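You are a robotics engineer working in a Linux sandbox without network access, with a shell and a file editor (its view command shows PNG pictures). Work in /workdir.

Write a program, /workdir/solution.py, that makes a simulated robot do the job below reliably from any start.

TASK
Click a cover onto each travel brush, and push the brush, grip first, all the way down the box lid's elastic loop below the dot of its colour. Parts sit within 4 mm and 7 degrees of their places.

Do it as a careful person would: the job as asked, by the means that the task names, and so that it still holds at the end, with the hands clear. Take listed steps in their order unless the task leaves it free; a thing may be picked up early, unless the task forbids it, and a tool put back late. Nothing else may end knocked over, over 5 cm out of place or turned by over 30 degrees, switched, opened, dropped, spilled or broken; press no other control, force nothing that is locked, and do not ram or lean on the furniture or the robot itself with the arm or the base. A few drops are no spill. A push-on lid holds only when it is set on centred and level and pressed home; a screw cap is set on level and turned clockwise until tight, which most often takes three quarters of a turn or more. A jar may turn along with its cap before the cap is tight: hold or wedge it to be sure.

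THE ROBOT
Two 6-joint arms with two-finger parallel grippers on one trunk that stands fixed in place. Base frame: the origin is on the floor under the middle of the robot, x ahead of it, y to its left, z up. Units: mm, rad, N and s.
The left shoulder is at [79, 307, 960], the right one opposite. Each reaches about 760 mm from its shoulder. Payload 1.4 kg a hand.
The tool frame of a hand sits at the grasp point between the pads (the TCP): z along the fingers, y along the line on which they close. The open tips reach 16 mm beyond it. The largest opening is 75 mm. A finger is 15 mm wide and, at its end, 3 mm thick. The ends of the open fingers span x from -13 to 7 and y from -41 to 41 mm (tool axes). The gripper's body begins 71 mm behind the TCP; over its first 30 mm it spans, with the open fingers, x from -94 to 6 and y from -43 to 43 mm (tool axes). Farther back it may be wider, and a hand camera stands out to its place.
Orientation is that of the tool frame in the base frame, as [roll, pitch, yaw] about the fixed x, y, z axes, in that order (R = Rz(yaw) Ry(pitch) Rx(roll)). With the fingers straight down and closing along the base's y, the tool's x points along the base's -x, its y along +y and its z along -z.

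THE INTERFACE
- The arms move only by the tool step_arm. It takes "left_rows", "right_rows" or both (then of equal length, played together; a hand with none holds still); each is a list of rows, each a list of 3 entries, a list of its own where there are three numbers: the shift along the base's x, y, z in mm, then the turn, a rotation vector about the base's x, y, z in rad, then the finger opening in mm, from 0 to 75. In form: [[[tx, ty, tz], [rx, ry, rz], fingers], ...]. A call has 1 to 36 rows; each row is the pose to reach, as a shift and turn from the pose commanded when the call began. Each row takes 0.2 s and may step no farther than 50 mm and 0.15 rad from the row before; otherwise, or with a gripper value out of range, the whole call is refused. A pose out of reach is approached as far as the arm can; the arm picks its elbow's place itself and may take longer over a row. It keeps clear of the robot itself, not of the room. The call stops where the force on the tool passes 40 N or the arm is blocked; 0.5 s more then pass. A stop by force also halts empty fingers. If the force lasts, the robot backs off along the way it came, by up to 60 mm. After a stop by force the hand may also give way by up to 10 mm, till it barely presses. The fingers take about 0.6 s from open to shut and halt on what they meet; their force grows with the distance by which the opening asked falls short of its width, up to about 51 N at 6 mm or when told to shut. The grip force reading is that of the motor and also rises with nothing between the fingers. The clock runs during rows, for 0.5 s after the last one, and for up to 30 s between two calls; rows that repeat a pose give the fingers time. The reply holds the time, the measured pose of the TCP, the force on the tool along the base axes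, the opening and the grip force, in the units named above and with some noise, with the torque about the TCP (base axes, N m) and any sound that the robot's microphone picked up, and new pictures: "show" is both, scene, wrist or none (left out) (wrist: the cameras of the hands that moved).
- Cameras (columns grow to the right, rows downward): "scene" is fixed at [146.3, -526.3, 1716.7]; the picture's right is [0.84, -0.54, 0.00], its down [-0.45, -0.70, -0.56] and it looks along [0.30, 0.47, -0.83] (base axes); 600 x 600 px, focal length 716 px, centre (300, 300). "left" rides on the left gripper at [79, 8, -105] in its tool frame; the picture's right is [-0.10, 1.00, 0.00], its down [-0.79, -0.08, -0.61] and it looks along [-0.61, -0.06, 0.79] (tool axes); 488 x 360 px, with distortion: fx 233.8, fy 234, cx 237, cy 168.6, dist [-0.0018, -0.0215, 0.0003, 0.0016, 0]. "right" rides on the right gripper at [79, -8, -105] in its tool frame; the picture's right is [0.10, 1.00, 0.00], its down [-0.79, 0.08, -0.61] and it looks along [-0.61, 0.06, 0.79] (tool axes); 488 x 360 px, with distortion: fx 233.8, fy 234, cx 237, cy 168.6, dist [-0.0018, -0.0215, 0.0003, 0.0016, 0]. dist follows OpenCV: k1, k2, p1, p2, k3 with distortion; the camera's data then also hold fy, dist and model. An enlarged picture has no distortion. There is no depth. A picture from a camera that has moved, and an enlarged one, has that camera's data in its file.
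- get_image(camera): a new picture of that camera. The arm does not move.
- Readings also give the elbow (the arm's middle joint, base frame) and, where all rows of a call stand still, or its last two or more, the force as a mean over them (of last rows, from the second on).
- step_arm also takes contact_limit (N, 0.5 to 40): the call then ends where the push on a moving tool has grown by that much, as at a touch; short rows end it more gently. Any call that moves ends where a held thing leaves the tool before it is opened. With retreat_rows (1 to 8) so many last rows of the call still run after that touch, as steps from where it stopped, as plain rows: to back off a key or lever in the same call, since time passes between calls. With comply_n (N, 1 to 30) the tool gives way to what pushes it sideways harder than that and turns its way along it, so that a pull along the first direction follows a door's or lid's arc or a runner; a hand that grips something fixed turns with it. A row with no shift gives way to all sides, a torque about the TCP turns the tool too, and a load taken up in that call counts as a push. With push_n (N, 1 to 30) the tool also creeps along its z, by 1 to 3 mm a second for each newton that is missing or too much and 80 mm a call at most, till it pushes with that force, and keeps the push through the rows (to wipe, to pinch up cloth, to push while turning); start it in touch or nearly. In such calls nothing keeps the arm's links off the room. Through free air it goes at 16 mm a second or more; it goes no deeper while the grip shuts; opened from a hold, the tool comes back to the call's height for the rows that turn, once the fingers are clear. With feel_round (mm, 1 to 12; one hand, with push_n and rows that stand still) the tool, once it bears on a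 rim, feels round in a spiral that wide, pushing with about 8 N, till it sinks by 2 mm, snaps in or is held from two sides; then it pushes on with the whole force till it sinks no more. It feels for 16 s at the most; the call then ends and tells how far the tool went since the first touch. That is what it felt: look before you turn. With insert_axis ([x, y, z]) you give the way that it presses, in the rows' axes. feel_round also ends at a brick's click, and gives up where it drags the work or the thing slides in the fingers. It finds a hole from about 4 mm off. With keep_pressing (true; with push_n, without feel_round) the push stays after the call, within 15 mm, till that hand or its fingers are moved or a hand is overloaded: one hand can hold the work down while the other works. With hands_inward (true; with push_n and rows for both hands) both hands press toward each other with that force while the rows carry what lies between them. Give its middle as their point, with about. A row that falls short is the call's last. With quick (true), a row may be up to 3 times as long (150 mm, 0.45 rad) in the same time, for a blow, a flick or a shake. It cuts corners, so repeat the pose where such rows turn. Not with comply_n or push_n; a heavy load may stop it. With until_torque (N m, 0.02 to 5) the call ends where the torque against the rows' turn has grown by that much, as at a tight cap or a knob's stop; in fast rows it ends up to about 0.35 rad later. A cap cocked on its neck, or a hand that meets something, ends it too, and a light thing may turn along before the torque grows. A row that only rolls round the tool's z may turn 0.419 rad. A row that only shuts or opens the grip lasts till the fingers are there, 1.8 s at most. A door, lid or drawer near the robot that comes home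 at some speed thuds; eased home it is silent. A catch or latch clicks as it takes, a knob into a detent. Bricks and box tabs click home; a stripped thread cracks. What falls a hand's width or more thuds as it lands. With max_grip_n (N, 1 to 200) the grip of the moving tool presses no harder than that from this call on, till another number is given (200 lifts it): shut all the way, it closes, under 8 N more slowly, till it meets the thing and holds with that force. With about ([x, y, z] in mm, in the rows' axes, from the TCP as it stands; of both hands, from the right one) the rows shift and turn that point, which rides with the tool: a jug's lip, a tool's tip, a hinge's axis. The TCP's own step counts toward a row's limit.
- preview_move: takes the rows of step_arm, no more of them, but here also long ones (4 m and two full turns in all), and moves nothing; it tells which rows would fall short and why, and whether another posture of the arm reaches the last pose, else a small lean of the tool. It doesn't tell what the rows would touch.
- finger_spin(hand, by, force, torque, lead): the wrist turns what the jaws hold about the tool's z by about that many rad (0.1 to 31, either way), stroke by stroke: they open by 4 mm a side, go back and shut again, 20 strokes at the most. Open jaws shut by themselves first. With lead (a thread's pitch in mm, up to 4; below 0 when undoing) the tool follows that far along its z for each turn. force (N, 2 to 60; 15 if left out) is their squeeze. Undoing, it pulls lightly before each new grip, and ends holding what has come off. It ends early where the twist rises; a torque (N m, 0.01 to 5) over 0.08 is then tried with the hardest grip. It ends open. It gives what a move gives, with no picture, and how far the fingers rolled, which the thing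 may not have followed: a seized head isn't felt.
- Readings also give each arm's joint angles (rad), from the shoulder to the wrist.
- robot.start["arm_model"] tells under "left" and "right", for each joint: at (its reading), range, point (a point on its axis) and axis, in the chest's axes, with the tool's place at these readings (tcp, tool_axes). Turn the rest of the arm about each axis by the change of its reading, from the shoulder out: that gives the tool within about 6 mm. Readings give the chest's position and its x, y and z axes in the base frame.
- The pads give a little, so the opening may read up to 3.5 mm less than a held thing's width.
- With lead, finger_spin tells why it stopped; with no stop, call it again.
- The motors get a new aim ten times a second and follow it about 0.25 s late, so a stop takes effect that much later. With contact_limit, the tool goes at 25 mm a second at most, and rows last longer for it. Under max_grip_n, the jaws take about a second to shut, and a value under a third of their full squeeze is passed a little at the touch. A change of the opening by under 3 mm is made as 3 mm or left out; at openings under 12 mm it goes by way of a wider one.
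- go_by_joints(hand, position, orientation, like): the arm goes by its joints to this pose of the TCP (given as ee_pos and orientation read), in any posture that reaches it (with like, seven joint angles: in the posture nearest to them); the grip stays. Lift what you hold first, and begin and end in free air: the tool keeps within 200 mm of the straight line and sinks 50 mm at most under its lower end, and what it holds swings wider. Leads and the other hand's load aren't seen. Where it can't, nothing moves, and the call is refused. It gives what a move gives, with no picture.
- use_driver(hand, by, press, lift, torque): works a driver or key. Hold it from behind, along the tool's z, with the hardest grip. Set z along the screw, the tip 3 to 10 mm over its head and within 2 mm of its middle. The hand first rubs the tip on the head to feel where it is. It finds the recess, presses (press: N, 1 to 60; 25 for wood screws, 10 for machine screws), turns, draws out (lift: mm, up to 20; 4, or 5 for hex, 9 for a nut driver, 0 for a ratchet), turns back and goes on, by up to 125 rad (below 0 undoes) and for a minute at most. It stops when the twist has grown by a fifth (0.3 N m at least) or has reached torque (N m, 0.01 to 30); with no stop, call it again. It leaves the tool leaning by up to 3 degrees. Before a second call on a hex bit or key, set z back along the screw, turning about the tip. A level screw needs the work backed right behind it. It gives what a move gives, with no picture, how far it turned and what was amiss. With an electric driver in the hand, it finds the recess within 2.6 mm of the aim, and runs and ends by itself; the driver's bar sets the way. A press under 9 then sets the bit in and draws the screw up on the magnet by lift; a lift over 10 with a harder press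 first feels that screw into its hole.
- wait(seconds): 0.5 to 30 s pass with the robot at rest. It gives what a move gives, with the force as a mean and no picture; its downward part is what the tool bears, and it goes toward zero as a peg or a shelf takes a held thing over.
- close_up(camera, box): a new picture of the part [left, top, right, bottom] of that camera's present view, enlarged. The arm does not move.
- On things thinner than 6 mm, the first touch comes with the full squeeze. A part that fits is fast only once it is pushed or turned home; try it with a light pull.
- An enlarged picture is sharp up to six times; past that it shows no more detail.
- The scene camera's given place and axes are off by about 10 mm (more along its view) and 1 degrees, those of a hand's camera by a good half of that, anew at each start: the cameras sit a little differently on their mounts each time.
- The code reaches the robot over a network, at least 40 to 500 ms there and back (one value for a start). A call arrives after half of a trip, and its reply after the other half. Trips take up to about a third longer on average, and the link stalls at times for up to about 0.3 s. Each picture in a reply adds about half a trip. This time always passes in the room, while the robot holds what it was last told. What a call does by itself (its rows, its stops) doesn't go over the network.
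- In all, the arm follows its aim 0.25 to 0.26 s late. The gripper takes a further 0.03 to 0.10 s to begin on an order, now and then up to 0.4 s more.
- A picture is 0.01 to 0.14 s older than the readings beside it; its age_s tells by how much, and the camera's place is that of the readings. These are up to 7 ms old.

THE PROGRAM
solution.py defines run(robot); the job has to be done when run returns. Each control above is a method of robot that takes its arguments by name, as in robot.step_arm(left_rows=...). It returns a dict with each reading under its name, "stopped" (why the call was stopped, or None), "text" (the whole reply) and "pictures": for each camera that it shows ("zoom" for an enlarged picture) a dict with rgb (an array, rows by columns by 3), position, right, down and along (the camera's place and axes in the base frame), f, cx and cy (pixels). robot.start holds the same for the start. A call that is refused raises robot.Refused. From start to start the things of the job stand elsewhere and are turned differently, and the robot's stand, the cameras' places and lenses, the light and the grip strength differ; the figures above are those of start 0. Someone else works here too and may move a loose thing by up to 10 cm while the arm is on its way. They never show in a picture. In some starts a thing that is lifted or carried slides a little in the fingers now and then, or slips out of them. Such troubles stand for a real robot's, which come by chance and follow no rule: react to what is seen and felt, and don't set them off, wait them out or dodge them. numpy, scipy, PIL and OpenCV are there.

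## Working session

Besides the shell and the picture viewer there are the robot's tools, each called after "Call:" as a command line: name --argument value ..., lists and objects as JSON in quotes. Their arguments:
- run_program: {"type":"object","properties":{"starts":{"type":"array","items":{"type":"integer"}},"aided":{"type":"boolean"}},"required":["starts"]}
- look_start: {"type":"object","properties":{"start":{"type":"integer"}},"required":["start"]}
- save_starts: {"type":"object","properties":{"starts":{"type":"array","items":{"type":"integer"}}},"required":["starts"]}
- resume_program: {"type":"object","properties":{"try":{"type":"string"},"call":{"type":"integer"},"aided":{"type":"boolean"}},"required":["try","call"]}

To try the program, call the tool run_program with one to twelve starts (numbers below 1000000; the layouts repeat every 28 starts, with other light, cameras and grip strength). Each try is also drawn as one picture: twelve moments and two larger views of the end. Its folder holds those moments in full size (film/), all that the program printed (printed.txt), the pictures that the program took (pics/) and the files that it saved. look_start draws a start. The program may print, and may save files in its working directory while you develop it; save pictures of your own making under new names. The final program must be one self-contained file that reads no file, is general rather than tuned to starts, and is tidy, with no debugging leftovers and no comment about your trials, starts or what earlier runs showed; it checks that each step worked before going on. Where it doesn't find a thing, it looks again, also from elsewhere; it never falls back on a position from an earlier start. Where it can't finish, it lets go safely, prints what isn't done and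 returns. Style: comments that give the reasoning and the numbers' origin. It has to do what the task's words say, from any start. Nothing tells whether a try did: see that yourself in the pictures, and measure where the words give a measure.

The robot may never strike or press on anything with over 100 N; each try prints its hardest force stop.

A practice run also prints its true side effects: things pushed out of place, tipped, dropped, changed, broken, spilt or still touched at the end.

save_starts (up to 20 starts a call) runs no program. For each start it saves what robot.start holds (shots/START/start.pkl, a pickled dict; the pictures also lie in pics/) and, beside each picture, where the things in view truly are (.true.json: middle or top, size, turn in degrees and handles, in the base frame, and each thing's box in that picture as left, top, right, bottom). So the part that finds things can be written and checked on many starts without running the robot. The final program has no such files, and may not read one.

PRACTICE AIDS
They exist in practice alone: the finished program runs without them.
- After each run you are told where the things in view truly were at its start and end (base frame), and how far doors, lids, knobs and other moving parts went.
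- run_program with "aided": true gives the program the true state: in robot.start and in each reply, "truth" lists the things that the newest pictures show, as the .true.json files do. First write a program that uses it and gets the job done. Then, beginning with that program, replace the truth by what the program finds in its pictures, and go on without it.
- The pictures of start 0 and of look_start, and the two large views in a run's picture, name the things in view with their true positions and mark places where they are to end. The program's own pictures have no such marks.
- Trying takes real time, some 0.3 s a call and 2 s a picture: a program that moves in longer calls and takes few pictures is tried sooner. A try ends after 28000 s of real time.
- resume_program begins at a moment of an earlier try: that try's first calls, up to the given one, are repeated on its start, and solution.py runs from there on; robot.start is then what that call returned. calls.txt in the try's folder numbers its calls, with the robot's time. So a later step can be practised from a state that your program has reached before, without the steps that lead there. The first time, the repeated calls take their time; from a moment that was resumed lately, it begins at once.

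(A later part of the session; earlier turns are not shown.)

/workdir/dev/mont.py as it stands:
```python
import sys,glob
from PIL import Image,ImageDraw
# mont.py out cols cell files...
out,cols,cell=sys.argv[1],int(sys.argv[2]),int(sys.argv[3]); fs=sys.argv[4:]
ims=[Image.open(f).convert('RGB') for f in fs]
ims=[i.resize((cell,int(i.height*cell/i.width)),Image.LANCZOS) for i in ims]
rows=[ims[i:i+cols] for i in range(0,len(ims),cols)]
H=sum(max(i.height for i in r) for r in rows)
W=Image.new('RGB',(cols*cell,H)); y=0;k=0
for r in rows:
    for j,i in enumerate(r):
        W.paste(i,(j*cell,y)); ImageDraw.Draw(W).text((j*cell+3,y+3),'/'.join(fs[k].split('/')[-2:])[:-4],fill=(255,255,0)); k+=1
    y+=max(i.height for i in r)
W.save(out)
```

Call:
run_program --starts '[151410,3325,9318,17215,27017,50090,75655,112028,156803,210005,280010,350014]'

```text
start 151410: the program ran to its end; ended at 990 s after 506 calls; force stops 0; side effects: none; picture: runs/033_start151410/film.png
truly, at the start (base frame, mm): walnut sketch box middle [390.0, -40.0, 760.0], turned -90.0 degrees; red travel brush middle [461.0, 166.0, 798.0], turned -80.0 degrees; yellow travel brush middle [447.0, 245.0, 799.0], turned -80.0 degrees; green travel brush middle [468.0, 127.0, 800.0], turned -80.0 degrees; blue travel brush middle [454.0, 206.0, 801.0], turned -80.0 degrees; brass travel cover middle [442.0, -192.0, 798.0], turned -85.0 degrees; brass travel cover middle [445.0, -232.0, 798.0], turned -85.0 degrees; brass travel cover middle [448.0, -272.0, 798.0], turned -85.0 degrees; brass travel cover middle [452.0, -312.0, 798.0], turned -85.0 degrees; cover peg block middle [447.0, -252.0, 759.0], turned -85.0 degrees; label middle [616.0, 545.0, 815.0], turned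 -90.0 degrees; drilled brush stand middle [458.0, 186.0, 757.0], turned -80.0 degrees; first toggle clip middle [570.0, -595.0, 773.0], turned to 115.0 degrees (shut 0.0, open 115.0)
truly, at the end (base frame, mm): walnut sketch box middle [390.0, -40.0, 760.0], turned -90.0 degrees; red travel brush middle [549.0, 12.0, 805.0], turned -129.0 degrees; yellow travel brush middle [550.0, -23.0, 806.0], turned -131.0 degrees; green travel brush middle [551.0, -57.0, 806.0], turned -130.0 degrees; blue travel brush middle [552.0, -91.0, 807.0], turned -130.0 degrees; brass travel cover middle [581.0, -23.0, 827.0], turned -101.0 degrees; brass travel cover middle [581.0, -91.0, 827.0], turned -101.0 degrees; brass travel cover middle [581.0, 12.0, 827.0], turned -103.0 degrees; brass travel cover middle [581.0, -57.0, 827.0], turned -94.0 degrees; cover peg block middle [447.0, -252.0, 759.0], turned -86.0 degrees; drilled brush stand middle [458.0, 186.0, 757.0], turned -80.0 degrees; blue brush loop middle [532.0, -91.0, 795.0], slid to 0.1 (shut 0.0, open 3.0); green brush loop middle [532.0, -57.0, 795.0], slid to 0.1 (shut 0.0, open 3.0); yellow brush loop middle [532.0, -23.0, 795.0], slid to 0.1 (shut 0.0, open 3.0); walnut box lid middle [598.0, -40.0, 832.0], turned to 145.0 degrees (shut 0.0, open 145.0); label middle [616.0, 545.0, 815.0], turned -90.0 degrees
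truly, parts that move: first toggle clip turns from 0 (shut) to 115 (open) degrees: 115 at the start, 115 to 115 on the way, 115 at the end; red brush loop slides from 0 (shut) to 3 (open) mm: -0 at the start, -0 to 0.5 on the way, 0.1 at the end; yellow brush loop slides from 0 (shut) to 3 (open) mm: -0 at the start, -0 to 0.8 on the way, 0.1 at the end; green brush loop slides from 0 (shut) to 3 (open) mm: -0 at the start, -0 to 0.7 on the way, 0.1 at the end; walnut box lid turns from 0 (shut) to 145 (open) degrees: 145 at the start, 145 to 145 on the way, 145 at the end; blue brush loop slides from 0 (shut) to 3 (open) mm: -0 at the start, -0 to 0.7 on the way, 0.1 at the end; third toggle clip turns from 0 (shut) to 115 (open) degrees: 115 at the start, 115 to 115 on the way, 115 at the end
Done: a covered brush of the right colour was seen at the bottom of each loop.

start 3325: the program ran to its end; ended at 858 s after 475 calls; force stops 0; side effects: none; picture: runs/033_start3325/film.png
truly, at the start (base frame, mm): walnut sketch box middle [340.0, 10.0, 760.0], turned -90.0 degrees; red travel brush middle [356.0, 224.0, 798.0], turned -96.0 degrees; yellow travel brush middle [364.0, 304.0, 799.0], turned -96.0 degrees; green travel brush middle [352.0, 185.0, 800.0], turned -96.0 degrees; blue travel brush middle [360.0, 264.0, 801.0], turned -96.0 degrees; brass travel cover middle [371.0, -151.0, 798.0], turned -75.0 degrees; brass travel cover middle [381.0, -189.0, 798.0], turned -75.0 degrees; brass travel cover middle [392.0, -228.0, 798.0], turned -75.0 degrees; brass travel cover middle [402.0, -267.0, 798.0], turned -75.0 degrees; cover peg block middle [387.0, -209.0, 759.0], turned -75.0 degrees; blue brush loop middle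 [482.0, -41.0, 795.0], slid to -0.0 (shut 0.0, open 3.0); green brush loop middle [482.0, -7.0, 795.0], slid to -0.0 (shut 0.0, open 3.0); yellow brush loop middle [482.0, 27.0, 795.0], slid to -0.0 (shut 0.0, open 3.0); drilled brush stand middle [358.0, 244.0, 757.0], turned -96.0 degrees; red brush loop middle [482.0, 61.0, 795.0], slid to -0.0 (shut 0.0, open 3.0); walnut box lid middle [547.0, 10.0, 832.0], turned to 145.0 degrees (shut 0.0, open 145.0)
truly, at the end (base frame, mm): walnut sketch box middle [340.0, 10.0, 760.0], turned -90.0 degrees; red travel brush middle [499.0, 61.0, 805.0], turned -143.0 degrees; yellow travel brush middle [500.0, 26.0, 806.0], turned -161.0 degrees; green travel brush middle [501.0, -7.0, 806.0], turned -135.0 degrees; blue travel brush middle [502.0, -41.0, 807.0], turned -162.0 degrees; brass travel cover middle [530.0, 25.0, 827.0], turned -92.0 degrees; brass travel cover middle [530.0, -41.0, 827.0], turned -93.0 degrees; brass travel cover middle [530.0, 61.0, 827.0], turned -91.0 degrees; brass travel cover middle [531.0, -7.0, 827.0], turned -81.0 degrees; cover peg block middle [387.0, -209.0, 759.0], turned -75.0 degrees; drilled brush stand middle [358.0, 244.0, 757.0], turned -96.0 degrees; blue brush loop middle [482.0, -41.0, 795.0], slid to 0.1 (shut 0.0, open 3.0); first toggle clip middle [520.0, -545.0, 773.0], turned to 115.0 degrees (shut 0.0, open 115.0); green brush loop middle [482.0, -7.0, 795.0], slid to 0.1 (shut 0.0, open 3.0); third toggle clip middle [603.0, -497.0, 773.0], turned to 115.0 degrees (shut 0.0, open 115.0); label middle [566.0, 595.0, 815.0], turned -90.0 degrees
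truly, parts that move: blue brush loop slides from 0 (shut) to 3 (open) mm: -0 at the start, -0 to 0.5 on the way, 0.1 at the end; green brush loop slides from 0 (shut) to 3 (open) mm: -0 at the start, -0 to 0.2 on the way, 0.1 at the end; yellow brush loop slides from 0 (shut) to 3 (open) mm: -0 at the start, -0 to 0.3 on the way, 0.1 at the end; red brush loop slides from 0 (shut) to 3 (open) mm: -0 at the start, -0 to 1 on the way, 0.2 at the end; walnut box lid turns from 0 (shut) to 145 (open) degrees: 145 at the start, 145 to 145 on the way, 145 at the end; first toggle clip turns from 0 (shut) to 115 (open) degrees: 115 at the start, 115 to 115 on the way, 115 at the end; third toggle clip turns from 0 (shut) to 115 (open) degrees: 115 at the start, 115 to 115 on the way, 115 at the end
Done: a covered brush of the right colour was seen at the bottom of each loop.

start 9318: the program ran to its end; ended at 808 s after 521 calls; force stops 0; side effects: none; picture: runs/033_start9318/film.png
truly, at the start (base frame, mm): walnut sketch box middle [390.0, -40.0, 760.0], turned -90.0 degrees; red travel brush middle [446.0, 172.0, 798.0], turned -80.0 degrees; yellow travel brush middle [432.0, 251.0, 799.0], turned -80.0 degrees; green travel brush middle [452.0, 133.0, 800.0], turned -80.0 degrees; blue travel brush middle [439.0, 211.0, 801.0], turned -80.0 degrees; brass travel cover middle [450.0, -216.0, 798.0], turned -88.0 degrees; brass travel cover middle [451.0, -256.0, 798.0], turned -88.0 degrees; brass travel cover middle [452.0, -296.0, 798.0], turned -88.0 degrees; brass travel cover middle [454.0, -336.0, 798.0], turned -88.0 degrees; cover peg block middle [452.0, -276.0, 759.0], turned -88.0 degrees; blue brush loop middle [532.0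, -91.0, 795.0], slid to -0.0 (shut 0.0, open 3.0); green brush loop middle [532.0, -57.0, 795.0], slid to -0.0 (shut 0.0, open 3.0); yellow brush loop middle [532.0, -23.0, 795.0], slid to -0.0 (shut 0.0, open 3.0); walnut box lid middle [597.0, -40.0, 832.0], turned to 145.0 degrees (shut 0.0, open 145.0); red brush loop middle [532.0, 11.0, 795.0], slid to -0.0 (shut 0.0, open 3.0); drilled brush stand middle [442.0, 192.0, 757.0], turned -80.0 degrees
truly, at the end (base frame, mm): walnut sketch box middle [390.0, -40.0, 760.0], turned -90.0 degrees; red travel brush middle [549.0, 11.0, 805.0], turned -131.0 degrees; yellow travel brush middle [550.0, -24.0, 806.0], turned -131.0 degrees; green travel brush middle [551.0, -57.0, 807.0], turned -130.0 degrees; blue travel brush middle [552.0, -91.0, 807.0], turned -131.0 degrees; brass travel cover middle [581.0, -24.0, 827.0], turned -98.0 degrees; brass travel cover middle [580.0, -91.0, 827.0], turned -100.0 degrees; brass travel cover middle [580.0, 11.0, 827.0], turned -95.0 degrees; brass travel cover middle [580.0, -57.0, 827.0], turned -92.0 degrees; cover peg block middle [450.0, -276.0, 759.0], turned -89.0 degrees; drilled brush stand middle [442.0, 192.0, 757.0], turned -80.0 degrees; blue brush loop middle [532.0, -91.0, 795.0], slid to 0.1 (shut 0.0, open 3.0); green brush loop middle [532.0, -57.0, 795.0], slid to 0.1 (shut 0.0, open 3.0); yellow brush loop middle [532.0, -23.0, 795.0], slid to 0.1 (shut 0.0, open 3.0); label middle [616.0, 545.0, 815.0], turned -90.0 degrees; walnut box lid middle [597.0, -40.0, 832.0], turned to 145.0 degrees (shut 0.0, open 145.0)
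truly, parts that move: blue brush loop slides from 0 (shut) to 3 (open) mm: -0 at the start, -0 to 0.6 on the way, 0.1 at the end; green brush loop slides from 0 (shut) to 3 (open) mm: -0 at the start, -0 to 0.6 on the way, 0.1 at the end; yellow brush loop slides from 0 (shut) to 3 (open) mm: -0 at the start, -0 to 0.6 on the way, 0.1 at the end; walnut box lid turns from 0 (shut) to 145 (open) degrees: 145 at the start, 145 to 145 on the way, 145 at the end; red brush loop slides from 0 (shut) to 3 (open) mm: -0 at the start, -0 to 0.6 on the way, 0.1 at the end; third toggle clip turns from 0 (shut) to 115 (open) degrees: 115 at the start, 115 to 115 on the way, 115 at the end; first toggle clip turns from 0 (shut) to 115 (open) degrees: 115 at the start, 115 to 115 on the way, 115 at the end
Done: a covered brush of the right colour was seen at the bottom of each loop.

start 17215: the program ran to its end; ended at 798 s after 484 calls; force stops 0; side effects: none; picture: runs/033_start17215/film.png
truly, at the start (base frame, mm): walnut sketch box middle [390.0, 10.0, 760.0], turned -90.0 degrees; red travel brush middle [415.0, 223.0, 798.0], turned -84.0 degrees; yellow travel brush middle [406.0, 303.0, 799.0], turned -84.0 degrees; green travel brush middle [419.0, 184.0, 800.0], turned -84.0 degrees; blue travel brush middle [411.0, 263.0, 801.0], turned -84.0 degrees; brass travel cover middle [459.0, -153.0, 798.0], turned -88.0 degrees; brass travel cover middle [460.0, -193.0, 798.0], turned -88.0 degrees; brass travel cover middle [462.0, -233.0, 798.0], turned -88.0 degrees; brass travel cover middle [463.0, -273.0, 798.0], turned -88.0 degrees; blue brush loop middle [532.0, -41.0, 795.0], slid to -0.0 (shut 0.0, open 3.0); green brush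 loop middle [532.0, -7.0, 795.0], slid to -0.0 (shut 0.0, open 3.0); cover peg block middle [461.0, -213.0, 759.0], turned -88.0 degrees; yellow brush loop middle [532.0, 27.0, 795.0], slid to -0.0 (shut 0.0, open 3.0); red brush loop middle [532.0, 61.0, 795.0], slid to -0.0 (shut 0.0, open 3.0); walnut box lid middle [597.0, 10.0, 832.0], turned to 145.0 degrees (shut 0.0, open 145.0); drilled brush stand middle [413.0, 243.0, 757.0], turned -84.0 degrees
truly, at the end (base frame, mm): walnut sketch box middle [390.0, 10.0, 760.0], turned -90.0 degrees; red travel brush middle [549.0, 60.0, 805.0], turned -130.0 degrees; yellow travel brush middle [550.0, 27.0, 806.0], turned -160.0 degrees; green travel brush middle [551.0, -8.0, 807.0], turned -131.0 degrees; blue travel brush middle [552.0, -41.0, 807.0], turned -159.0 degrees; brass travel cover middle [580.0, 27.0, 827.0], turned -104.0 degrees; brass travel cover middle [580.0, -41.0, 827.0], turned -103.0 degrees; brass travel cover middle [580.0, 60.0, 827.0], turned -103.0 degrees; brass travel cover middle [580.0, -8.0, 827.0], turned -92.0 degrees; cover peg block middle [461.0, -213.0, 759.0], turned -88.0 degrees; drilled brush stand middle [413.0, 243.0, 757.0], turned -84.0 degrees; blue brush loop middle [532.0, -41.0, 795.0], slid to 0.1 (shut 0.0, open 3.0); first toggle clip middle [570.0, -545.0, 773.0], turned to 115.0 degrees (shut 0.0, open 115.0); green brush loop middle [532.0, -7.0, 795.0], slid to 0.1 (shut 0.0, open 3.0)
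truly, parts that move: blue brush loop slides from 0 (shut) to 3 (open) mm: -0 at the start, -0 to 0.8 on the way, 0.1 at the end; green brush loop slides from 0 (shut) to 3 (open) mm: -0 at the start, -0 to 0.9 on the way, 0.1 at the end; yellow brush loop slides from 0 (shut) to 3 (open) mm: -0 at the start, -0 to 1 on the way, 0.1 at the end; red brush loop slides from 0 (shut) to 3 (open) mm: -0 at the start, -0 to 0.6 on the way, 0.1 at the end; walnut box lid turns from 0 (shut) to 145 (open) degrees: 145 at the start, 145 to 145 on the way, 145 at the end; first toggle clip turns from 0 (shut) to 115 (open) degrees: 115 at the start, 115 to 115 on the way, 115 at the end; third toggle clip turns from 0 (shut) to 115 (open) degrees: 115 at the start, 115 to 115 on the way, 115 at the end
Done: a covered brush of the right colour was seen at the bottom of each loop.

start 27017: the program ran to its end; ended at 871 s after 539 calls; force stops 0; side effects: none; picture: runs/033_start27017/film.png
truly, at the start (base frame, mm): walnut sketch box middle [440.0, 10.0, 760.0], turned -90.0 degrees; red travel brush middle [477.0, 206.0, 798.0], turned -108.0 degrees; yellow travel brush middle [501.0, 282.0, 799.0], turned -108.0 degrees; green travel brush middle [465.0, 167.0, 800.0], turned -108.0 degrees; blue travel brush middle [489.0, 244.0, 801.0], turned -108.0 degrees; brass travel cover middle [510.0, -159.0, 798.0], turned -95.0 degrees; brass travel cover middle [507.0, -199.0, 798.0], turned -95.0 degrees; brass travel cover middle [504.0, -239.0, 798.0], turned -95.0 degrees; brass travel cover middle [500.0, -278.0, 798.0], turned -95.0 degrees; cover peg block middle [505.0, -219.0, 759.0], turned -95.0 degrees; blue brush loop middle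 [582.0, -41.0, 795.0], slid to -0.0 (shut 0.0, open 3.0); green brush loop middle [582.0, -7.0, 795.0], slid to -0.0 (shut 0.0, open 3.0); yellow brush loop middle [582.0, 27.0, 795.0], slid to -0.0 (shut 0.0, open 3.0); red brush loop middle [582.0, 61.0, 795.0], slid to -0.0 (shut 0.0, open 3.0); walnut box lid middle [647.0, 10.0, 832.0], turned to 145.0 degrees (shut 0.0, open 145.0); drilled brush stand middle [483.0, 225.0, 757.0], turned -108.0 degrees
truly, at the end (base frame, mm): walnut sketch box middle [440.0, 10.0, 760.0], turned -90.0 degrees; red travel brush middle [599.0, 61.0, 805.0], turned -160.0 degrees; yellow travel brush middle [600.0, 27.0, 806.0], turned 163.0 degrees; green travel brush middle [601.0, -7.0, 806.0], turned -159.0 degrees; blue travel brush middle [602.0, -41.0, 807.0], turned -179.0 degrees; brass travel cover middle [630.0, 28.0, 827.0], turned -103.0 degrees; brass travel cover middle [630.0, -41.0, 827.0], turned -101.0 degrees; brass travel cover middle [630.0, 60.0, 827.0], turned -102.0 degrees; brass travel cover middle [630.0, -8.0, 827.0], turned -102.0 degrees; cover peg block middle [505.0, -219.0, 759.0], turned -95.0 degrees; drilled brush stand middle [483.0, 225.0, 757.0], turned -108.0 degrees
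truly, parts that move: blue brush loop slides from 0 (shut) to 3 (open) mm: -0 at the start, -0 to 0.9 on the way, 0.2 at the end; green brush loop slides from 0 (shut) to 3 (open) mm: -0 at the start, -0 to 0.8 on the way, 0.1 at the end; yellow brush loop slides from 0 (shut) to 3 (open) mm: -0 at the start, -0 to 1.7 on the way, 0.1 at the end; red brush loop slides from 0 (shut) to 3 (open) mm: -0 at the start, -0 to 1.3 on the way, 0.1 at the end; walnut box lid turns from 0 (shut) to 145 (open) degrees: 145 at the start, 145 to 145 on the way, 145 at the end; third toggle clip turns from 0 (shut) to 115 (open) degrees: 115 at the start, 115 to 115 on the way, 115 at the end; first toggle clip turns from 0 (shut) to 115 (open) degrees: 115 at the start, 115 to 115 on the way, 115 at the end
Done: a covered brush of the right colour was seen at the bottom of each loop.

start 50090: the program ran to its end; ended at 824 s after 484 calls; force stops 0; side effects: none; picture: runs/033_start50090/film.png
truly, at the start (base frame, mm): walnut sketch box middle [440.0, 10.0, 760.0], turned -90.0 degrees; red travel brush middle [511.0, 213.0, 798.0], turned -90.0 degrees; yellow travel brush middle [512.0, 293.0, 799.0], turned -90.0 degrees; green travel brush middle [511.0, 173.0, 800.0], turned -90.0 degrees; blue travel brush middle [511.0, 253.0, 801.0], turned -90.0 degrees; brass travel cover middle [457.0, -172.0, 798.0], turned -74.0 degrees; brass travel cover middle [468.0, -211.0, 798.0], turned -74.0 degrees; brass travel cover middle [479.0, -249.0, 798.0], turned -74.0 degrees; brass travel cover middle [489.0, -288.0, 798.0], turned -74.0 degrees; cover peg block middle [473.0, -230.0, 759.0], turned -74.0 degrees; drilled brush stand middle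 [511.0, 233.0, 757.0], turned -90.0 degrees; first toggle clip middle [620.0, -545.0, 773.0], turned to 115.0 degrees (shut 0.0, open 115.0)
truly, at the end (base frame, mm): walnut sketch box middle [440.0, 10.0, 760.0], turned -90.0 degrees; red travel brush middle [599.0, 61.0, 805.0], turned -161.0 degrees; yellow travel brush middle [600.0, 26.0, 806.0], turned -160.0 degrees; green travel brush middle [601.0, -7.0, 807.0], turned -140.0 degrees; blue travel brush middle [602.0, -40.0, 807.0], turned -160.0 degrees; brass travel cover middle [630.0, 26.0, 827.0], turned -102.0 degrees; brass travel cover middle [630.0, -41.0, 827.0], turned -103.0 degrees; brass travel cover middle [630.0, 61.0, 827.0], turned -99.0 degrees; brass travel cover middle [630.0, -7.0, 827.0], turned -90.0 degrees; cover peg block middle [473.0, -230.0, 759.0], turned -75.0 degrees; drilled brush stand middle [511.0, 233.0, 757.0], turned -90.0 degrees
truly, parts that move: first toggle clip turns from 0 (shut) to 115 (open) degrees: 115 at the start, 115 to 115 on the way, 115 at the end; red brush loop slides from 0 (shut) to 3 (open) mm: -0 at the start, -0 to 1.5 on the way, 0.1 at the end; yellow brush loop slides from 0 (shut) to 3 (open) mm: -0 at the start, -0 to 1.3 on the way, 0.1 at the end; green brush loop slides from 0 (shut) to 3 (open) mm: -0 at the start, -0 to 0.6 on the way, 0.2 at the end; blue brush loop slides from 0 (shut) to 3 (open) mm: -0 at the start, -0 to 0.8 on the way, 0.1 at the end; walnut box lid turns from 0 (shut) to 145 (open) degrees: 145 at the start, 145 to 145 on the way, 145 at the end; third toggle clip turns from 0 (shut) to 115 (open) degrees: 115 at the start, 115 to 115 on the way, 115 at the end
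Done: a covered brush of the right colour was seen at the bottom of each loop.

start 75655: the program ran to its end; ended at 824 s after 490 calls; force stops 0; side effects: none; picture: runs/033_start75655/film.png
truly, at the start (base frame, mm): walnut sketch box middle [490.0, -90.0, 760.0], turned -90.0 degrees; red travel brush middle [558.0, 119.0, 798.0], turned -59.0 degrees; yellow travel brush middle [517.0, 188.0, 799.0], turned -59.0 degrees; green travel brush middle [578.0, 85.0, 800.0], turned -59.0 degrees; blue travel brush middle [537.0, 154.0, 801.0], turned -59.0 degrees; brass travel cover middle [551.0, -247.0, 798.0], turned -105.0 degrees; brass travel cover middle [541.0, -286.0, 798.0], turned -105.0 degrees; brass travel cover middle [531.0, -325.0, 798.0], turned -105.0 degrees; brass travel cover middle [520.0, -363.0, 798.0], turned -105.0 degrees; cover peg block middle [536.0, -305.0, 759.0], turned -105.0 degrees; drilled brush stand middle [547.0, 137.0, 757.0], turned -59.0 degrees
truly, at the end (base frame, mm): walnut sketch box middle [490.0, -90.0, 760.0], turned -90.0 degrees; red travel brush middle [649.0, -38.0, 805.0], turned -111.0 degrees; yellow travel brush middle [650.0, -74.0, 806.0], turned -111.0 degrees; green travel brush middle [651.0, -108.0, 806.0], turned -108.0 degrees; blue travel brush middle [651.0, -141.0, 807.0], turned -111.0 degrees; brass travel cover middle [680.0, -74.0, 827.0], turned -110.0 degrees; brass travel cover middle [680.0, -141.0, 827.0], turned -110.0 degrees; brass travel cover middle [680.0, -38.0, 827.0], turned -97.0 degrees; brass travel cover middle [680.0, -108.0, 827.0], turned -102.0 degrees; cover peg block middle [535.0, -305.0, 759.0], turned -105.0 degrees;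 blue brush loop middle [632.0, -141.0, 795.0], slid to 0.1 (shut 0.0, open 3.0); green brush loop middle [632.0, -107.0, 795.0], slid to 0.2 (shut 0.0, open 3.0); drilled brush stand middle [547.0, 137.0, 757.0], turned -59.0 degrees
truly, parts that move: blue brush loop slides from 0 (shut) to 3 (open) mm: -0 at the start, -0 to 0.9 on the way, 0.1 at the end; green brush loop slides from 0 (shut) to 3 (open) mm: -0 at the start, -0 to 1.5 on the way, 0.2 at the end; yellow brush loop slides from 0 (shut) to 3 (open) mm: -0 at the start, -0 to 1.9 on the way, 0.1 at the end; red brush loop slides from 0 (shut) to 3 (open) mm: -0 at the start, -0 to 1.2 on the way, 0.1 at the end; walnut box lid turns from 0 (shut) to 145 (open) degrees: 145 at the start, 145 to 145 on the way, 145 at the end; third toggle clip turns from 0 (shut) to 115 (open) degrees: 115 at the start, 115 to 115 on the way, 115 at the end; first toggle clip turns from 0 (shut) to 115 (open) degrees: 115 at the start, 115 to 115 on the way, 115 at the end
Done: a covered brush of the right colour was seen at the bottom of each loop.

start 112028: the program ran to its end; ended at 861 s after 480 calls; force stops 0; side effects: none; picture: runs/033_start112028/film.png
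truly, at the start (base frame, mm): walnut sketch box middle [440.0, -140.0, 760.0], turned -90.0 degrees; red travel brush middle [471.0, 75.0, 798.0], turned -80.0 degrees; yellow travel brush middle [456.0, 154.0, 799.0], turned -80.0 degrees; green travel brush middle [478.0, 36.0, 800.0], turned -80.0 degrees; blue travel brush middle [463.0, 114.0, 801.0], turned -80.0 degrees; brass travel cover middle [488.0, -292.0, 798.0], turned -95.0 degrees; brass travel cover middle [485.0, -332.0, 798.0], turned -95.0 degrees; brass travel cover middle [481.0, -372.0, 798.0], turned -95.0 degrees; brass travel cover middle [477.0, -412.0, 798.0], turned -95.0 degrees; label middle [666.0, 445.0, 815.0], turned -90.0 degrees; drilled brush stand middle [467.0, 95.0, 757.0], turned -80.0 degrees; cover peg block middle [483.0, -352.0, 759.0], turned -95.0 degrees; teal mailer right front ear middle [527.0, 690.0, 741.0], turned to -0.0 degrees (shut 90.0, open 0.0); teal mailer right inner wall middle [610.0, 623.0, 741.0], turned to 0.0 degrees (shut 90.0, open 0.0)
truly, at the end (base frame, mm): walnut sketch box middle [440.0, -140.0, 760.0], turned -90.0 degrees; red travel brush middle [599.0, -89.0, 805.0], turned -112.0 degrees; yellow travel brush middle [600.0, -122.0, 806.0], turned -130.0 degrees; green travel brush middle [601.0, -158.0, 807.0], turned -112.0 degrees; blue travel brush middle [602.0, -191.0, 807.0], turned -128.0 degrees; brass travel cover middle [630.0, -122.0, 827.0], turned -104.0 degrees; brass travel cover middle [630.0, -190.0, 827.0], turned -99.0 degrees; brass travel cover middle [630.0, -90.0, 827.0], turned -88.0 degrees; brass travel cover middle [630.0, -158.0, 827.0], turned -89.0 degrees; cover peg block middle [482.0, -352.0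, 759.0], turned -96.0 degrees; blue brush loop middle [582.0, -191.0, 795.0], slid to 0.1 (shut 0.0, open 3.0); green brush loop middle [582.0, -157.0, 795.0], slid to 0.1 (shut 0.0, open 3.0); yellow brush loop middle [582.0, -123.0, 795.0], slid to 0.1 (shut 0.0, open 3.0); drilled brush stand middle [467.0, 95.0, 757.0], turned -80.0 degrees; red brush loop middle [582.0, -89.0, 795.0], slid to 0.1 (shut 0.0, open 3.0); walnut box lid middle [647.0, -140.0, 832.0], turned to 145.0 degrees (shut 0.0, open 145.0)
truly, parts that move: teal mailer right front ear turns from 90 (shut) to 0 (open) degrees: -0 at the start, -0 to -0 on the way, -0 at the end; teal mailer right inner wall turns from 90 (shut) to 0 (open) degrees: 0 at the start, 0 to 0 on the way, 0 at the end; red brush loop slides from 0 (shut) to 3 (open) mm: -0 at the start, -0 to 1.1 on the way, 0.1 at the end; blue brush loop slides from 0 (shut) to 3 (open) mm: -0 at the start, -0 to 1 on the way, 0.1 at the end; green brush loop slides from 0 (shut) to 3 (open) mm: -0 at the start, -0 to 1.2 on the way, 0.1 at the end; yellow brush loop slides from 0 (shut) to 3 (open) mm: -0 at the start, -0 to 0.5 on the way, 0.1 at the end; walnut box lid turns from 0 (shut) to 145 (open) degrees: 145 at the start, 145 to 145 on the way, 145 at the end; third toggle clip turns from 0 (shut) to 115 (open) degrees: 115 at the start, 115 to 115 on the way, 115 at the end
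Trouble: the cover's mouth missed the brush's tip
Done: a covered brush of the right colour was seen at the bottom of each loop.

start 156803: the program ran to its end; ended at 786 s after 485 calls; force stops 0; side effects: none; picture: runs/033_start156803/film.png
truly, at the start (base frame, mm): walnut sketch box middle [440.0, -40.0, 760.0], turned -90.0 degrees; red travel brush middle [520.0, 174.0, 798.0], turned -82.0 degrees; yellow travel brush middle [509.0, 253.0, 799.0], turned -82.0 degrees; green travel brush middle [526.0, 134.0, 800.0], turned -82.0 degrees; blue travel brush middle [515.0, 213.0, 801.0], turned -82.0 degrees; brass travel cover middle [443.0, -213.0, 798.0], turned -76.0 degrees; brass travel cover middle [453.0, -252.0, 798.0], turned -76.0 degrees; brass travel cover middle [462.0, -290.0, 798.0], turned -76.0 degrees; brass travel cover middle [472.0, -329.0, 798.0], turned -76.0 degrees; cover peg block middle [458.0, -271.0, 759.0], turned -76.0 degrees; drilled brush stand middle [517.0, 193.0, 757.0], turned -82.0 degrees; blue brush loop middle [582.0, -91.0, 795.0], slid to -0.0 (shut 0.0, open 3.0); red brush loop middle [582.0, 11.0, 795.0], slid to -0.0 (shut 0.0, open 3.0); green brush loop middle [582.0, -57.0, 795.0], slid to -0.0 (shut 0.0, open 3.0); yellow brush loop middle [582.0, -23.0, 795.0], slid to -0.0 (shut 0.0, open 3.0); walnut box lid middle [647.0, -40.0, 832.0], turned to 145.0 degrees (shut 0.0, open 145.0)
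truly, at the end (base frame, mm): walnut sketch box middle [440.0, -40.0, 760.0], turned -90.0 degrees; red travel brush middle [599.0, 10.0, 805.0], turned -131.0 degrees; yellow travel brush middle [600.0, -23.0, 806.0], turned -131.0 degrees; green travel brush middle [601.0, -58.0, 806.0], turned -131.0 degrees; blue travel brush middle [602.0, -91.0, 807.0], turned -131.0 degrees; brass travel cover middle [630.0, -24.0, 827.0], turned -93.0 degrees; brass travel cover middle [630.0, -91.0, 827.0], turned -95.0 degrees; brass travel cover middle [630.0, 10.0, 827.0], turned -99.0 degrees; brass travel cover middle [630.0, -58.0, 827.0], turned -85.0 degrees; cover peg block middle [459.0, -271.0, 759.0], turned -77.0 degrees; drilled brush stand middle [517.0, 193.0, 757.0], turned -82.0 degrees; blue brush loop middle [582.0, -91.0, 795.0], slid to 0.1 (shut 0.0, open 3.0)
truly, parts that move: blue brush loop slides from 0 (shut) to 3 (open) mm: -0 at the start, -0 to 0.9 on the way, 0.1 at the end; red brush loop slides from 0 (shut) to 3 (open) mm: -0 at the start, -0 to 1.5 on the way, 0.1 at the end; green brush loop slides from 0 (shut) to 3 (open) mm: -0 at the start, -0 to 1.3 on the way, 0.1 at the end; yellow brush loop slides from 0 (shut) to 3 (open) mm: -0 at the start, -0 to 0.6 on the way, 0.1 at the end; walnut box lid turns from 0 (shut) to 145 (open) degrees: 145 at the start, 145 to 145 on the way, 145 at the end; first toggle clip turns from 0 (shut) to 115 (open) degrees: 115 at the start, 115 to 115 on the way, 115 at the end; third toggle clip turns from 0 (shut) to 115 (open) degrees: 115 at the start, 115 to 115 on the way, 115 at the end
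Done: a covered brush of the right colour was seen at the bottom of each loop.

start 210005: the program ran to its end; ended at 803 s after 506 calls; force stops 0; side effects: none; picture: runs/033_start210005/film.png
truly, at the start (base frame, mm): walnut sketch box middle [340.0, 10.0, 760.0], turned -90.0 degrees; red travel brush middle [358.0, 207.0, 798.0], turned -101.0 degrees; yellow travel brush middle [374.0, 286.0, 799.0], turned -101.0 degrees; green travel brush middle [350.0, 168.0, 800.0], turned -101.0 degrees; blue travel brush middle [366.0, 247.0, 801.0], turned -101.0 degrees; brass travel cover middle [435.0, -172.0, 798.0], turned -105.0 degrees; brass travel cover middle [424.0, -211.0, 798.0], turned -105.0 degrees; brass travel cover middle [414.0, -249.0, 798.0], turned -105.0 degrees; brass travel cover middle [404.0, -288.0, 798.0], turned -105.0 degrees; drilled brush stand middle [362.0, 227.0, 757.0], turned -101.0 degrees; red brush loop middle [482.0, 61.0, 795.0], slid to -0.0 (shut 0.0, open 3.0); yellow brush loop middle [482.0, 27.0, 795.0], slid to -0.0 (shut 0.0, open 3.0); green brush loop middle [482.0, -7.0, 795.0], slid to -0.0 (shut 0.0, open 3.0); blue brush loop middle [482.0, -41.0, 795.0], slid to -0.0 (shut 0.0, open 3.0); cover peg block middle [419.0, -230.0, 759.0], turned -105.0 degrees; walnut box lid middle [547.0, 10.0, 832.0], turned to 145.0 degrees (shut 0.0, open 145.0)
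truly, at the end (base frame, mm): walnut sketch box middle [340.0, 10.0, 760.0], turned -90.0 degrees; red travel brush middle [499.0, 61.0, 805.0], turned -161.0 degrees; yellow travel brush middle [500.0, 27.0, 806.0], turned -162.0 degrees; green travel brush middle [501.0, -7.0, 806.0], turned -137.0 degrees; blue travel brush middle [502.0, -41.0, 807.0], turned -161.0 degrees; brass travel cover middle [530.0, 26.0, 827.0], turned -140.0 degrees; brass travel cover middle [530.0, -41.0, 827.0], turned -92.0 degrees; brass travel cover middle [530.0, 61.0, 827.0], turned -94.0 degrees; brass travel cover middle [530.0, -8.0, 827.0], turned -96.0 degrees; cover peg block middle [419.0, -230.0, 759.0], turned -105.0 degrees; drilled brush stand middle [362.0, 227.0, 757.0], turned -101.0 degrees; first toggle clip middle [520.0, -545.0, 773.0], turned to 115.0 degrees (shut 0.0, open 115.0); blue brush loop middle [482.0, -41.0, 795.0], slid to 0.1 (shut 0.0, open 3.0); label middle [566.0, 595.0, 815.0], turned -90.0 degrees; green brush loop middle [482.0, -7.0, 795.0], slid to 0.1 (shut 0.0, open 3.0); third toggle clip middle [603.0, -497.0, 773.0], turned to 115.0 degrees (shut 0.0, open 115.0)
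truly, parts that move: red brush loop slides from 0 (shut) to 3 (open) mm: -0 at the start, -0 to 0.6 on the way, 0.1 at the end; yellow brush loop slides from 0 (shut) to 3 (open) mm: -0 at the start, -0 to 0.7 on the way, 0.1 at the end; green brush loop slides from 0 (shut) to 3 (open) mm: -0 at the start, -0 to 0.5 on the way, 0.1 at the end; blue brush loop slides from 0 (shut) to 3 (open) mm: -0 at the start, -0 to 0.5 on the way, 0.1 at the end; walnut box lid turns from 0 (shut) to 145 (open) degrees: 145 at the start, 145 to 145 on the way, 145 at the end; first toggle clip turns from 0 (shut) to 115 (open) degrees: 115 at the start, 115 to 115 on the way, 115 at the end; third toggle clip turns from 0 (shut) to 115 (open) degrees: 115 at the start, 115 to 115 on the way, 115 at the end
Trouble: the cover's mouth missed the brush's tip
Done: a covered brush of the right colour was seen at the bottom of each loop.

start 280010: the program ran to its end; ended at 830 s after 519 calls; force stops 0; side effects: none; picture: runs/033_start280010/film.png
truly, at the start (base frame, mm): walnut sketch box middle [340.0, 60.0, 760.0], turned -90.0 degrees; red travel brush middle [397.0, 276.0, 798.0], turned -102.0 degrees; green travel brush middle [388.0, 237.0, 800.0], turned -102.0 degrees; blue travel brush middle [405.0, 315.0, 801.0], turned -102.0 degrees; brass travel cover middle [406.0, -98.0, 798.0], turned -84.0 degrees; brass travel cover middle [410.0, -138.0, 798.0], turned -84.0 degrees; brass travel cover middle [414.0, -178.0, 798.0], turned -84.0 degrees; brass travel cover middle [418.0, -218.0, 798.0], turned -84.0 degrees; first toggle clip middle [520.0, -495.0, 773.0], turned to 115.0 degrees (shut 0.0, open 115.0); cover peg block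 middle [412.0, -158.0, 759.0], turned -84.0 degrees; steel brush washer middle [572.0, -495.0, 773.0], turned -90.0 degrees; drilled brush stand middle [401.0, 296.0, 757.0], turned -102.0 degrees; third toggle clip middle [603.0, -447.0, 773.0], turned to 115.0 degrees (shut 0.0, open 115.0); orange sealing ring middle [545.0, -655.0, 757.0], turned -90.0 degrees; label middle [566.0, 645.0, 815.0], turned -90.0 degrees
truly, at the end (base frame, mm): walnut sketch box middle [340.0, 60.0, 760.0], turned -90.0 degrees; red travel brush middle [499.0, 111.0, 805.0], turned -171.0 degrees; yellow travel brush middle [500.0, 76.0, 806.0], turned 160.0 degrees; green travel brush middle [501.0, 43.0, 806.0], turned -159.0 degrees; blue travel brush middle [502.0, 9.0, 807.0], turned 162.0 degrees; brass travel cover middle [530.0, 76.0, 827.0], turned -97.0 degrees; brass travel cover middle [530.0, 9.0, 827.0], turned -103.0 degrees; brass travel cover middle [530.0, 110.0, 827.0], turned -92.0 degrees; brass travel cover middle [530.0, 42.0, 827.0], turned -102.0 degrees; drilled brush stand middle [401.0, 296.0, 757.0], turned -102.0 degrees; cover peg block middle [412.0, -159.0, 759.0], turned -84.0 degrees; first toggle clip middle [520.0, -495.0, 773.0], turned to 115.0 degrees (shut 0.0, open 115.0); third toggle clip middle [603.0, -447.0, 773.0], turned to 115.0 degrees (shut 0.0, open 115.0); steel brush washer middle [572.0, -495.0, 773.0], turned -90.0 degrees; red brush loop middle [482.0, 111.0, 795.0], slid to 0.2 (shut 0.0, open 3.0); blue brush loop middle [482.0, 9.0, 795.0], slid to 0.1 (shut 0.0, open 3.0)
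truly, parts that move: first toggle clip turns from 0 (shut) to 115 (open) degrees: 115 at the start, 115 to 115 on the way, 115 at the end; third toggle clip turns from 0 (shut) to 115 (open) degrees: 115 at the start, 115 to 115 on the way, 115 at the end; red brush loop slides from 0 (shut) to 3 (open) mm: -0 at the start, -0 to 1.2 on the way, 0.2 at the end; yellow brush loop slides from 0 (shut) to 3 (open) mm: -0 at the start, -0 to 0.4 on the way, 0.1 at the end; green brush loop slides from 0 (shut) to 3 (open) mm: -0 at the start, -0 to 0.2 on the way, 0.1 at the end; walnut box lid turns from 0 (shut) to 145 (open) degrees: 145 at the start, 145 to 145 on the way, 145 at the end; blue brush loop slides from 0 (shut) to 3 (open) mm: -0 at the start, -0 to 0.3 on the way, 0.1 at the end
Done: a covered brush of the right colour was seen at the bottom of each loop.

start 350014: the program ran to its end; ended at 974 s after 539 calls; force stops 0; side effects: none; picture: runs/033_start350014/film.png
truly, at the start (base frame, mm): walnut sketch box middle [390.0, -40.0, 760.0], turned -90.0 degrees; red travel brush middle [461.0, 166.0, 798.0], turned -80.0 degrees; yellow travel brush middle [447.0, 245.0, 799.0], turned -80.0 degrees; green travel brush middle [468.0, 127.0, 800.0], turned -80.0 degrees; blue travel brush middle [454.0, 206.0, 801.0], turned -80.0 degrees; brass travel cover middle [442.0, -192.0, 798.0], turned -85.0 degrees; brass travel cover middle [445.0, -232.0, 798.0], turned -85.0 degrees; brass travel cover middle [448.0, -272.0, 798.0], turned -85.0 degrees; brass travel cover middle [452.0, -312.0, 798.0], turned -85.0 degrees; cover peg block middle [447.0, -252.0, 759.0], turned -85.0 degrees; label middle [616.0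, 545.0, 815.0], turned -90.0 degrees; drilled brush stand middle [458.0, 186.0, 757.0], turned -80.0 degrees; steel brush washer middle [622.0, -595.0, 773.0], turned -90.0 degrees; third toggle clip middle [653.0, -547.0, 773.0], turned to 115.0 degrees (shut 0.0, open 115.0)
truly, at the end (base frame, mm): walnut sketch box middle [390.0, -40.0, 760.0], turned -90.0 degrees; red travel brush middle [549.0, 10.0, 805.0], turned -131.0 degrees; yellow travel brush middle [550.0, -23.0, 806.0], turned -131.0 degrees; green travel brush middle [551.0, -57.0, 807.0], turned -127.0 degrees; blue travel brush middle [552.0, -91.0, 807.0], turned -131.0 degrees; brass travel cover middle [580.0, -23.0, 827.0], turned -95.0 degrees; brass travel cover middle [580.0, -91.0, 827.0], turned -101.0 degrees; brass travel cover middle [580.0, 9.0, 827.0], turned -103.0 degrees; brass travel cover middle [580.0, -58.0, 827.0], turned -104.0 degrees; cover peg block middle [446.0, -252.0, 759.0], turned -85.0 degrees; drilled brush stand middle [458.0, 186.0, 757.0], turned -80.0 degrees; blue brush loop middle [532.0, -91.0, 795.0], slid to 0.1 (shut 0.0, open 3.0); green brush loop middle [532.0, -57.0, 795.0], slid to 0.2 (shut 0.0, open 3.0); yellow brush loop middle [532.0, -23.0, 795.0], slid to 0.1 (shut 0.0, open 3.0); label middle [616.0, 545.0, 815.0], turned -90.0 degrees; walnut box lid middle [597.0, -40.0, 832.0], turned to 145.0 degrees (shut 0.0, open 145.0)
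truly, parts that move: third toggle clip turns from 0 (shut) to 115 (open) degrees: 115 at the start, 115 to 115 on the way, 115 at the end; red brush loop slides from 0 (shut) to 3 (open) mm: -0 at the start, -0 to 2.9 on the way, 0.1 at the end; yellow brush loop slides from 0 (shut) to 3 (open) mm: -0 at the start, -0 to 0.6 on the way, 0.1 at the end; green brush loop slides from 0 (shut) to 3 (open) mm: -0 at the start, -0 to 0.6 on the way, 0.2 at the end; walnut box lid turns from 0 (shut) to 145 (open) degrees: 145 at the start, 145 to 145 on the way, 145 at the end; blue brush loop slides from 0 (shut) to 3 (open) mm: -0 at the start, -0 to 0.6 on the way, 0.1 at the end
Trouble: the cover's mouth missed the brush's tip
Done: a covered brush of the right colour was seen at the bottom of each loop.
```

```bash
cd /workdir && md5sum solution.py runs/033_start350014/solution.py; grep -nE "open\(|pickle|truth|DEBUG|imwrite" solution.py; grep -n "^import\|^from\|print(" solution.py; python3 dev/mont.py /tmp/m.png 4 330 $(for d in runs/033_start*; do ls $d/pics/*_zoom.png | tail -1; done)
```

```text
2fec3018f70152a1f1a3a942902d97c3  solution.py
2fec3018f70152a1f1a3a942902d97c3  runs/033_start350014/solution.py
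14:import itertools
16:import cv2
17:import numpy as np
18:from scipy.spatial import cKDTree
19:from scipy.spatial.transform import Rotation
1657:            print('Trouble:', why)
1672:                print('Trouble:', why)
1683:                print(f'The {arm.hand} hand keeps its part, for want of a safe place.')
1687:            print(f"Not done: no covered brush is home in loop {', '.join(undone)} (from the left).")
1689:            print('Not done: all brushes were pushed in, but the last look at the loops failed.')
1691:            print('Done: a covered brush of the right colour was seen at the bottom of each loop.')
```

View /tmp/m.png

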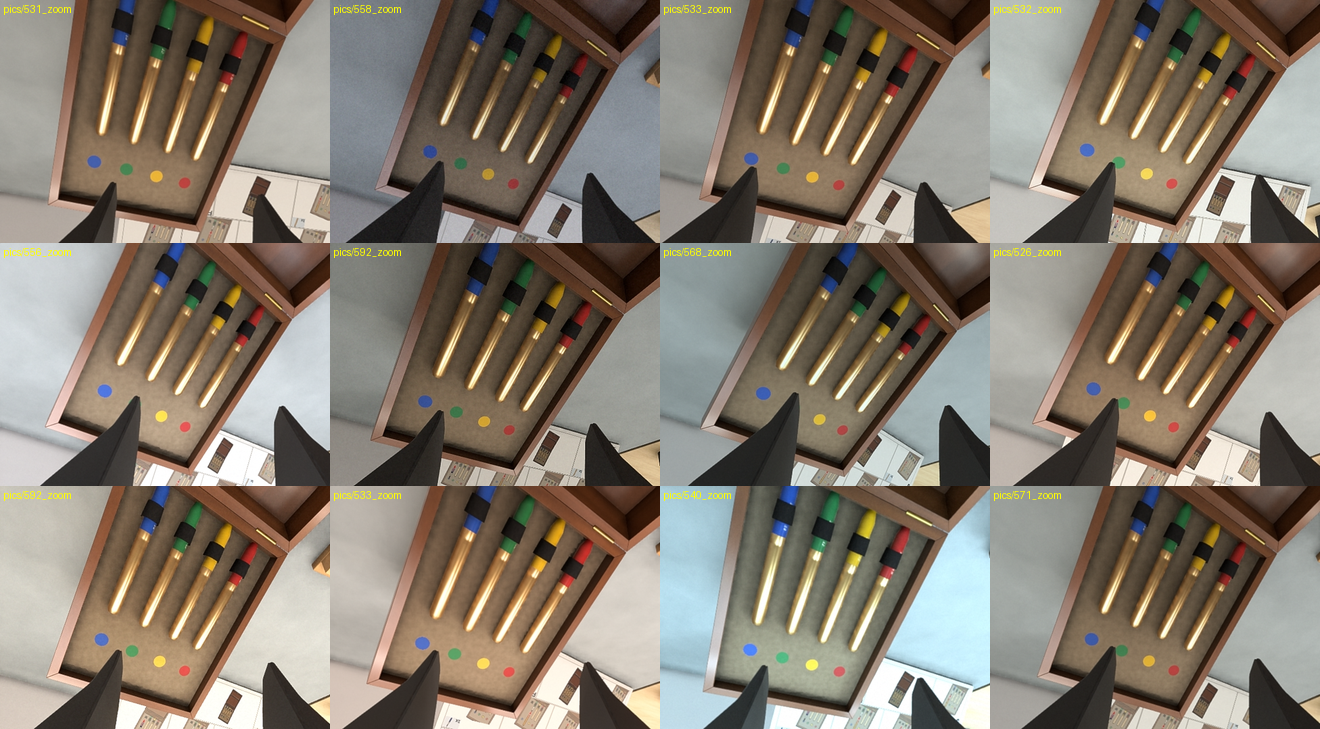

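View /workdir/runs/033_start350014/film.png

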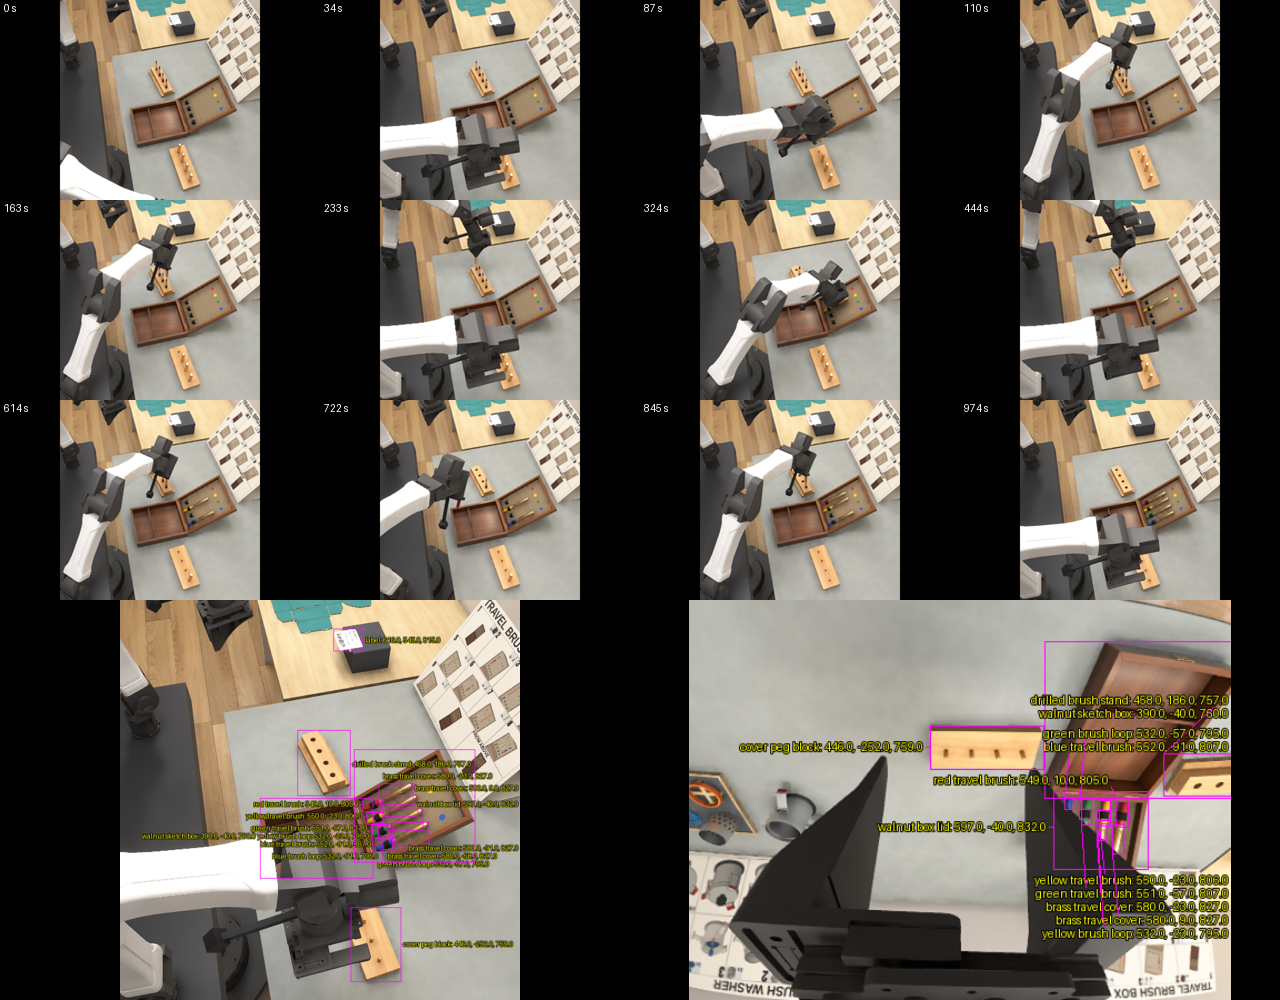

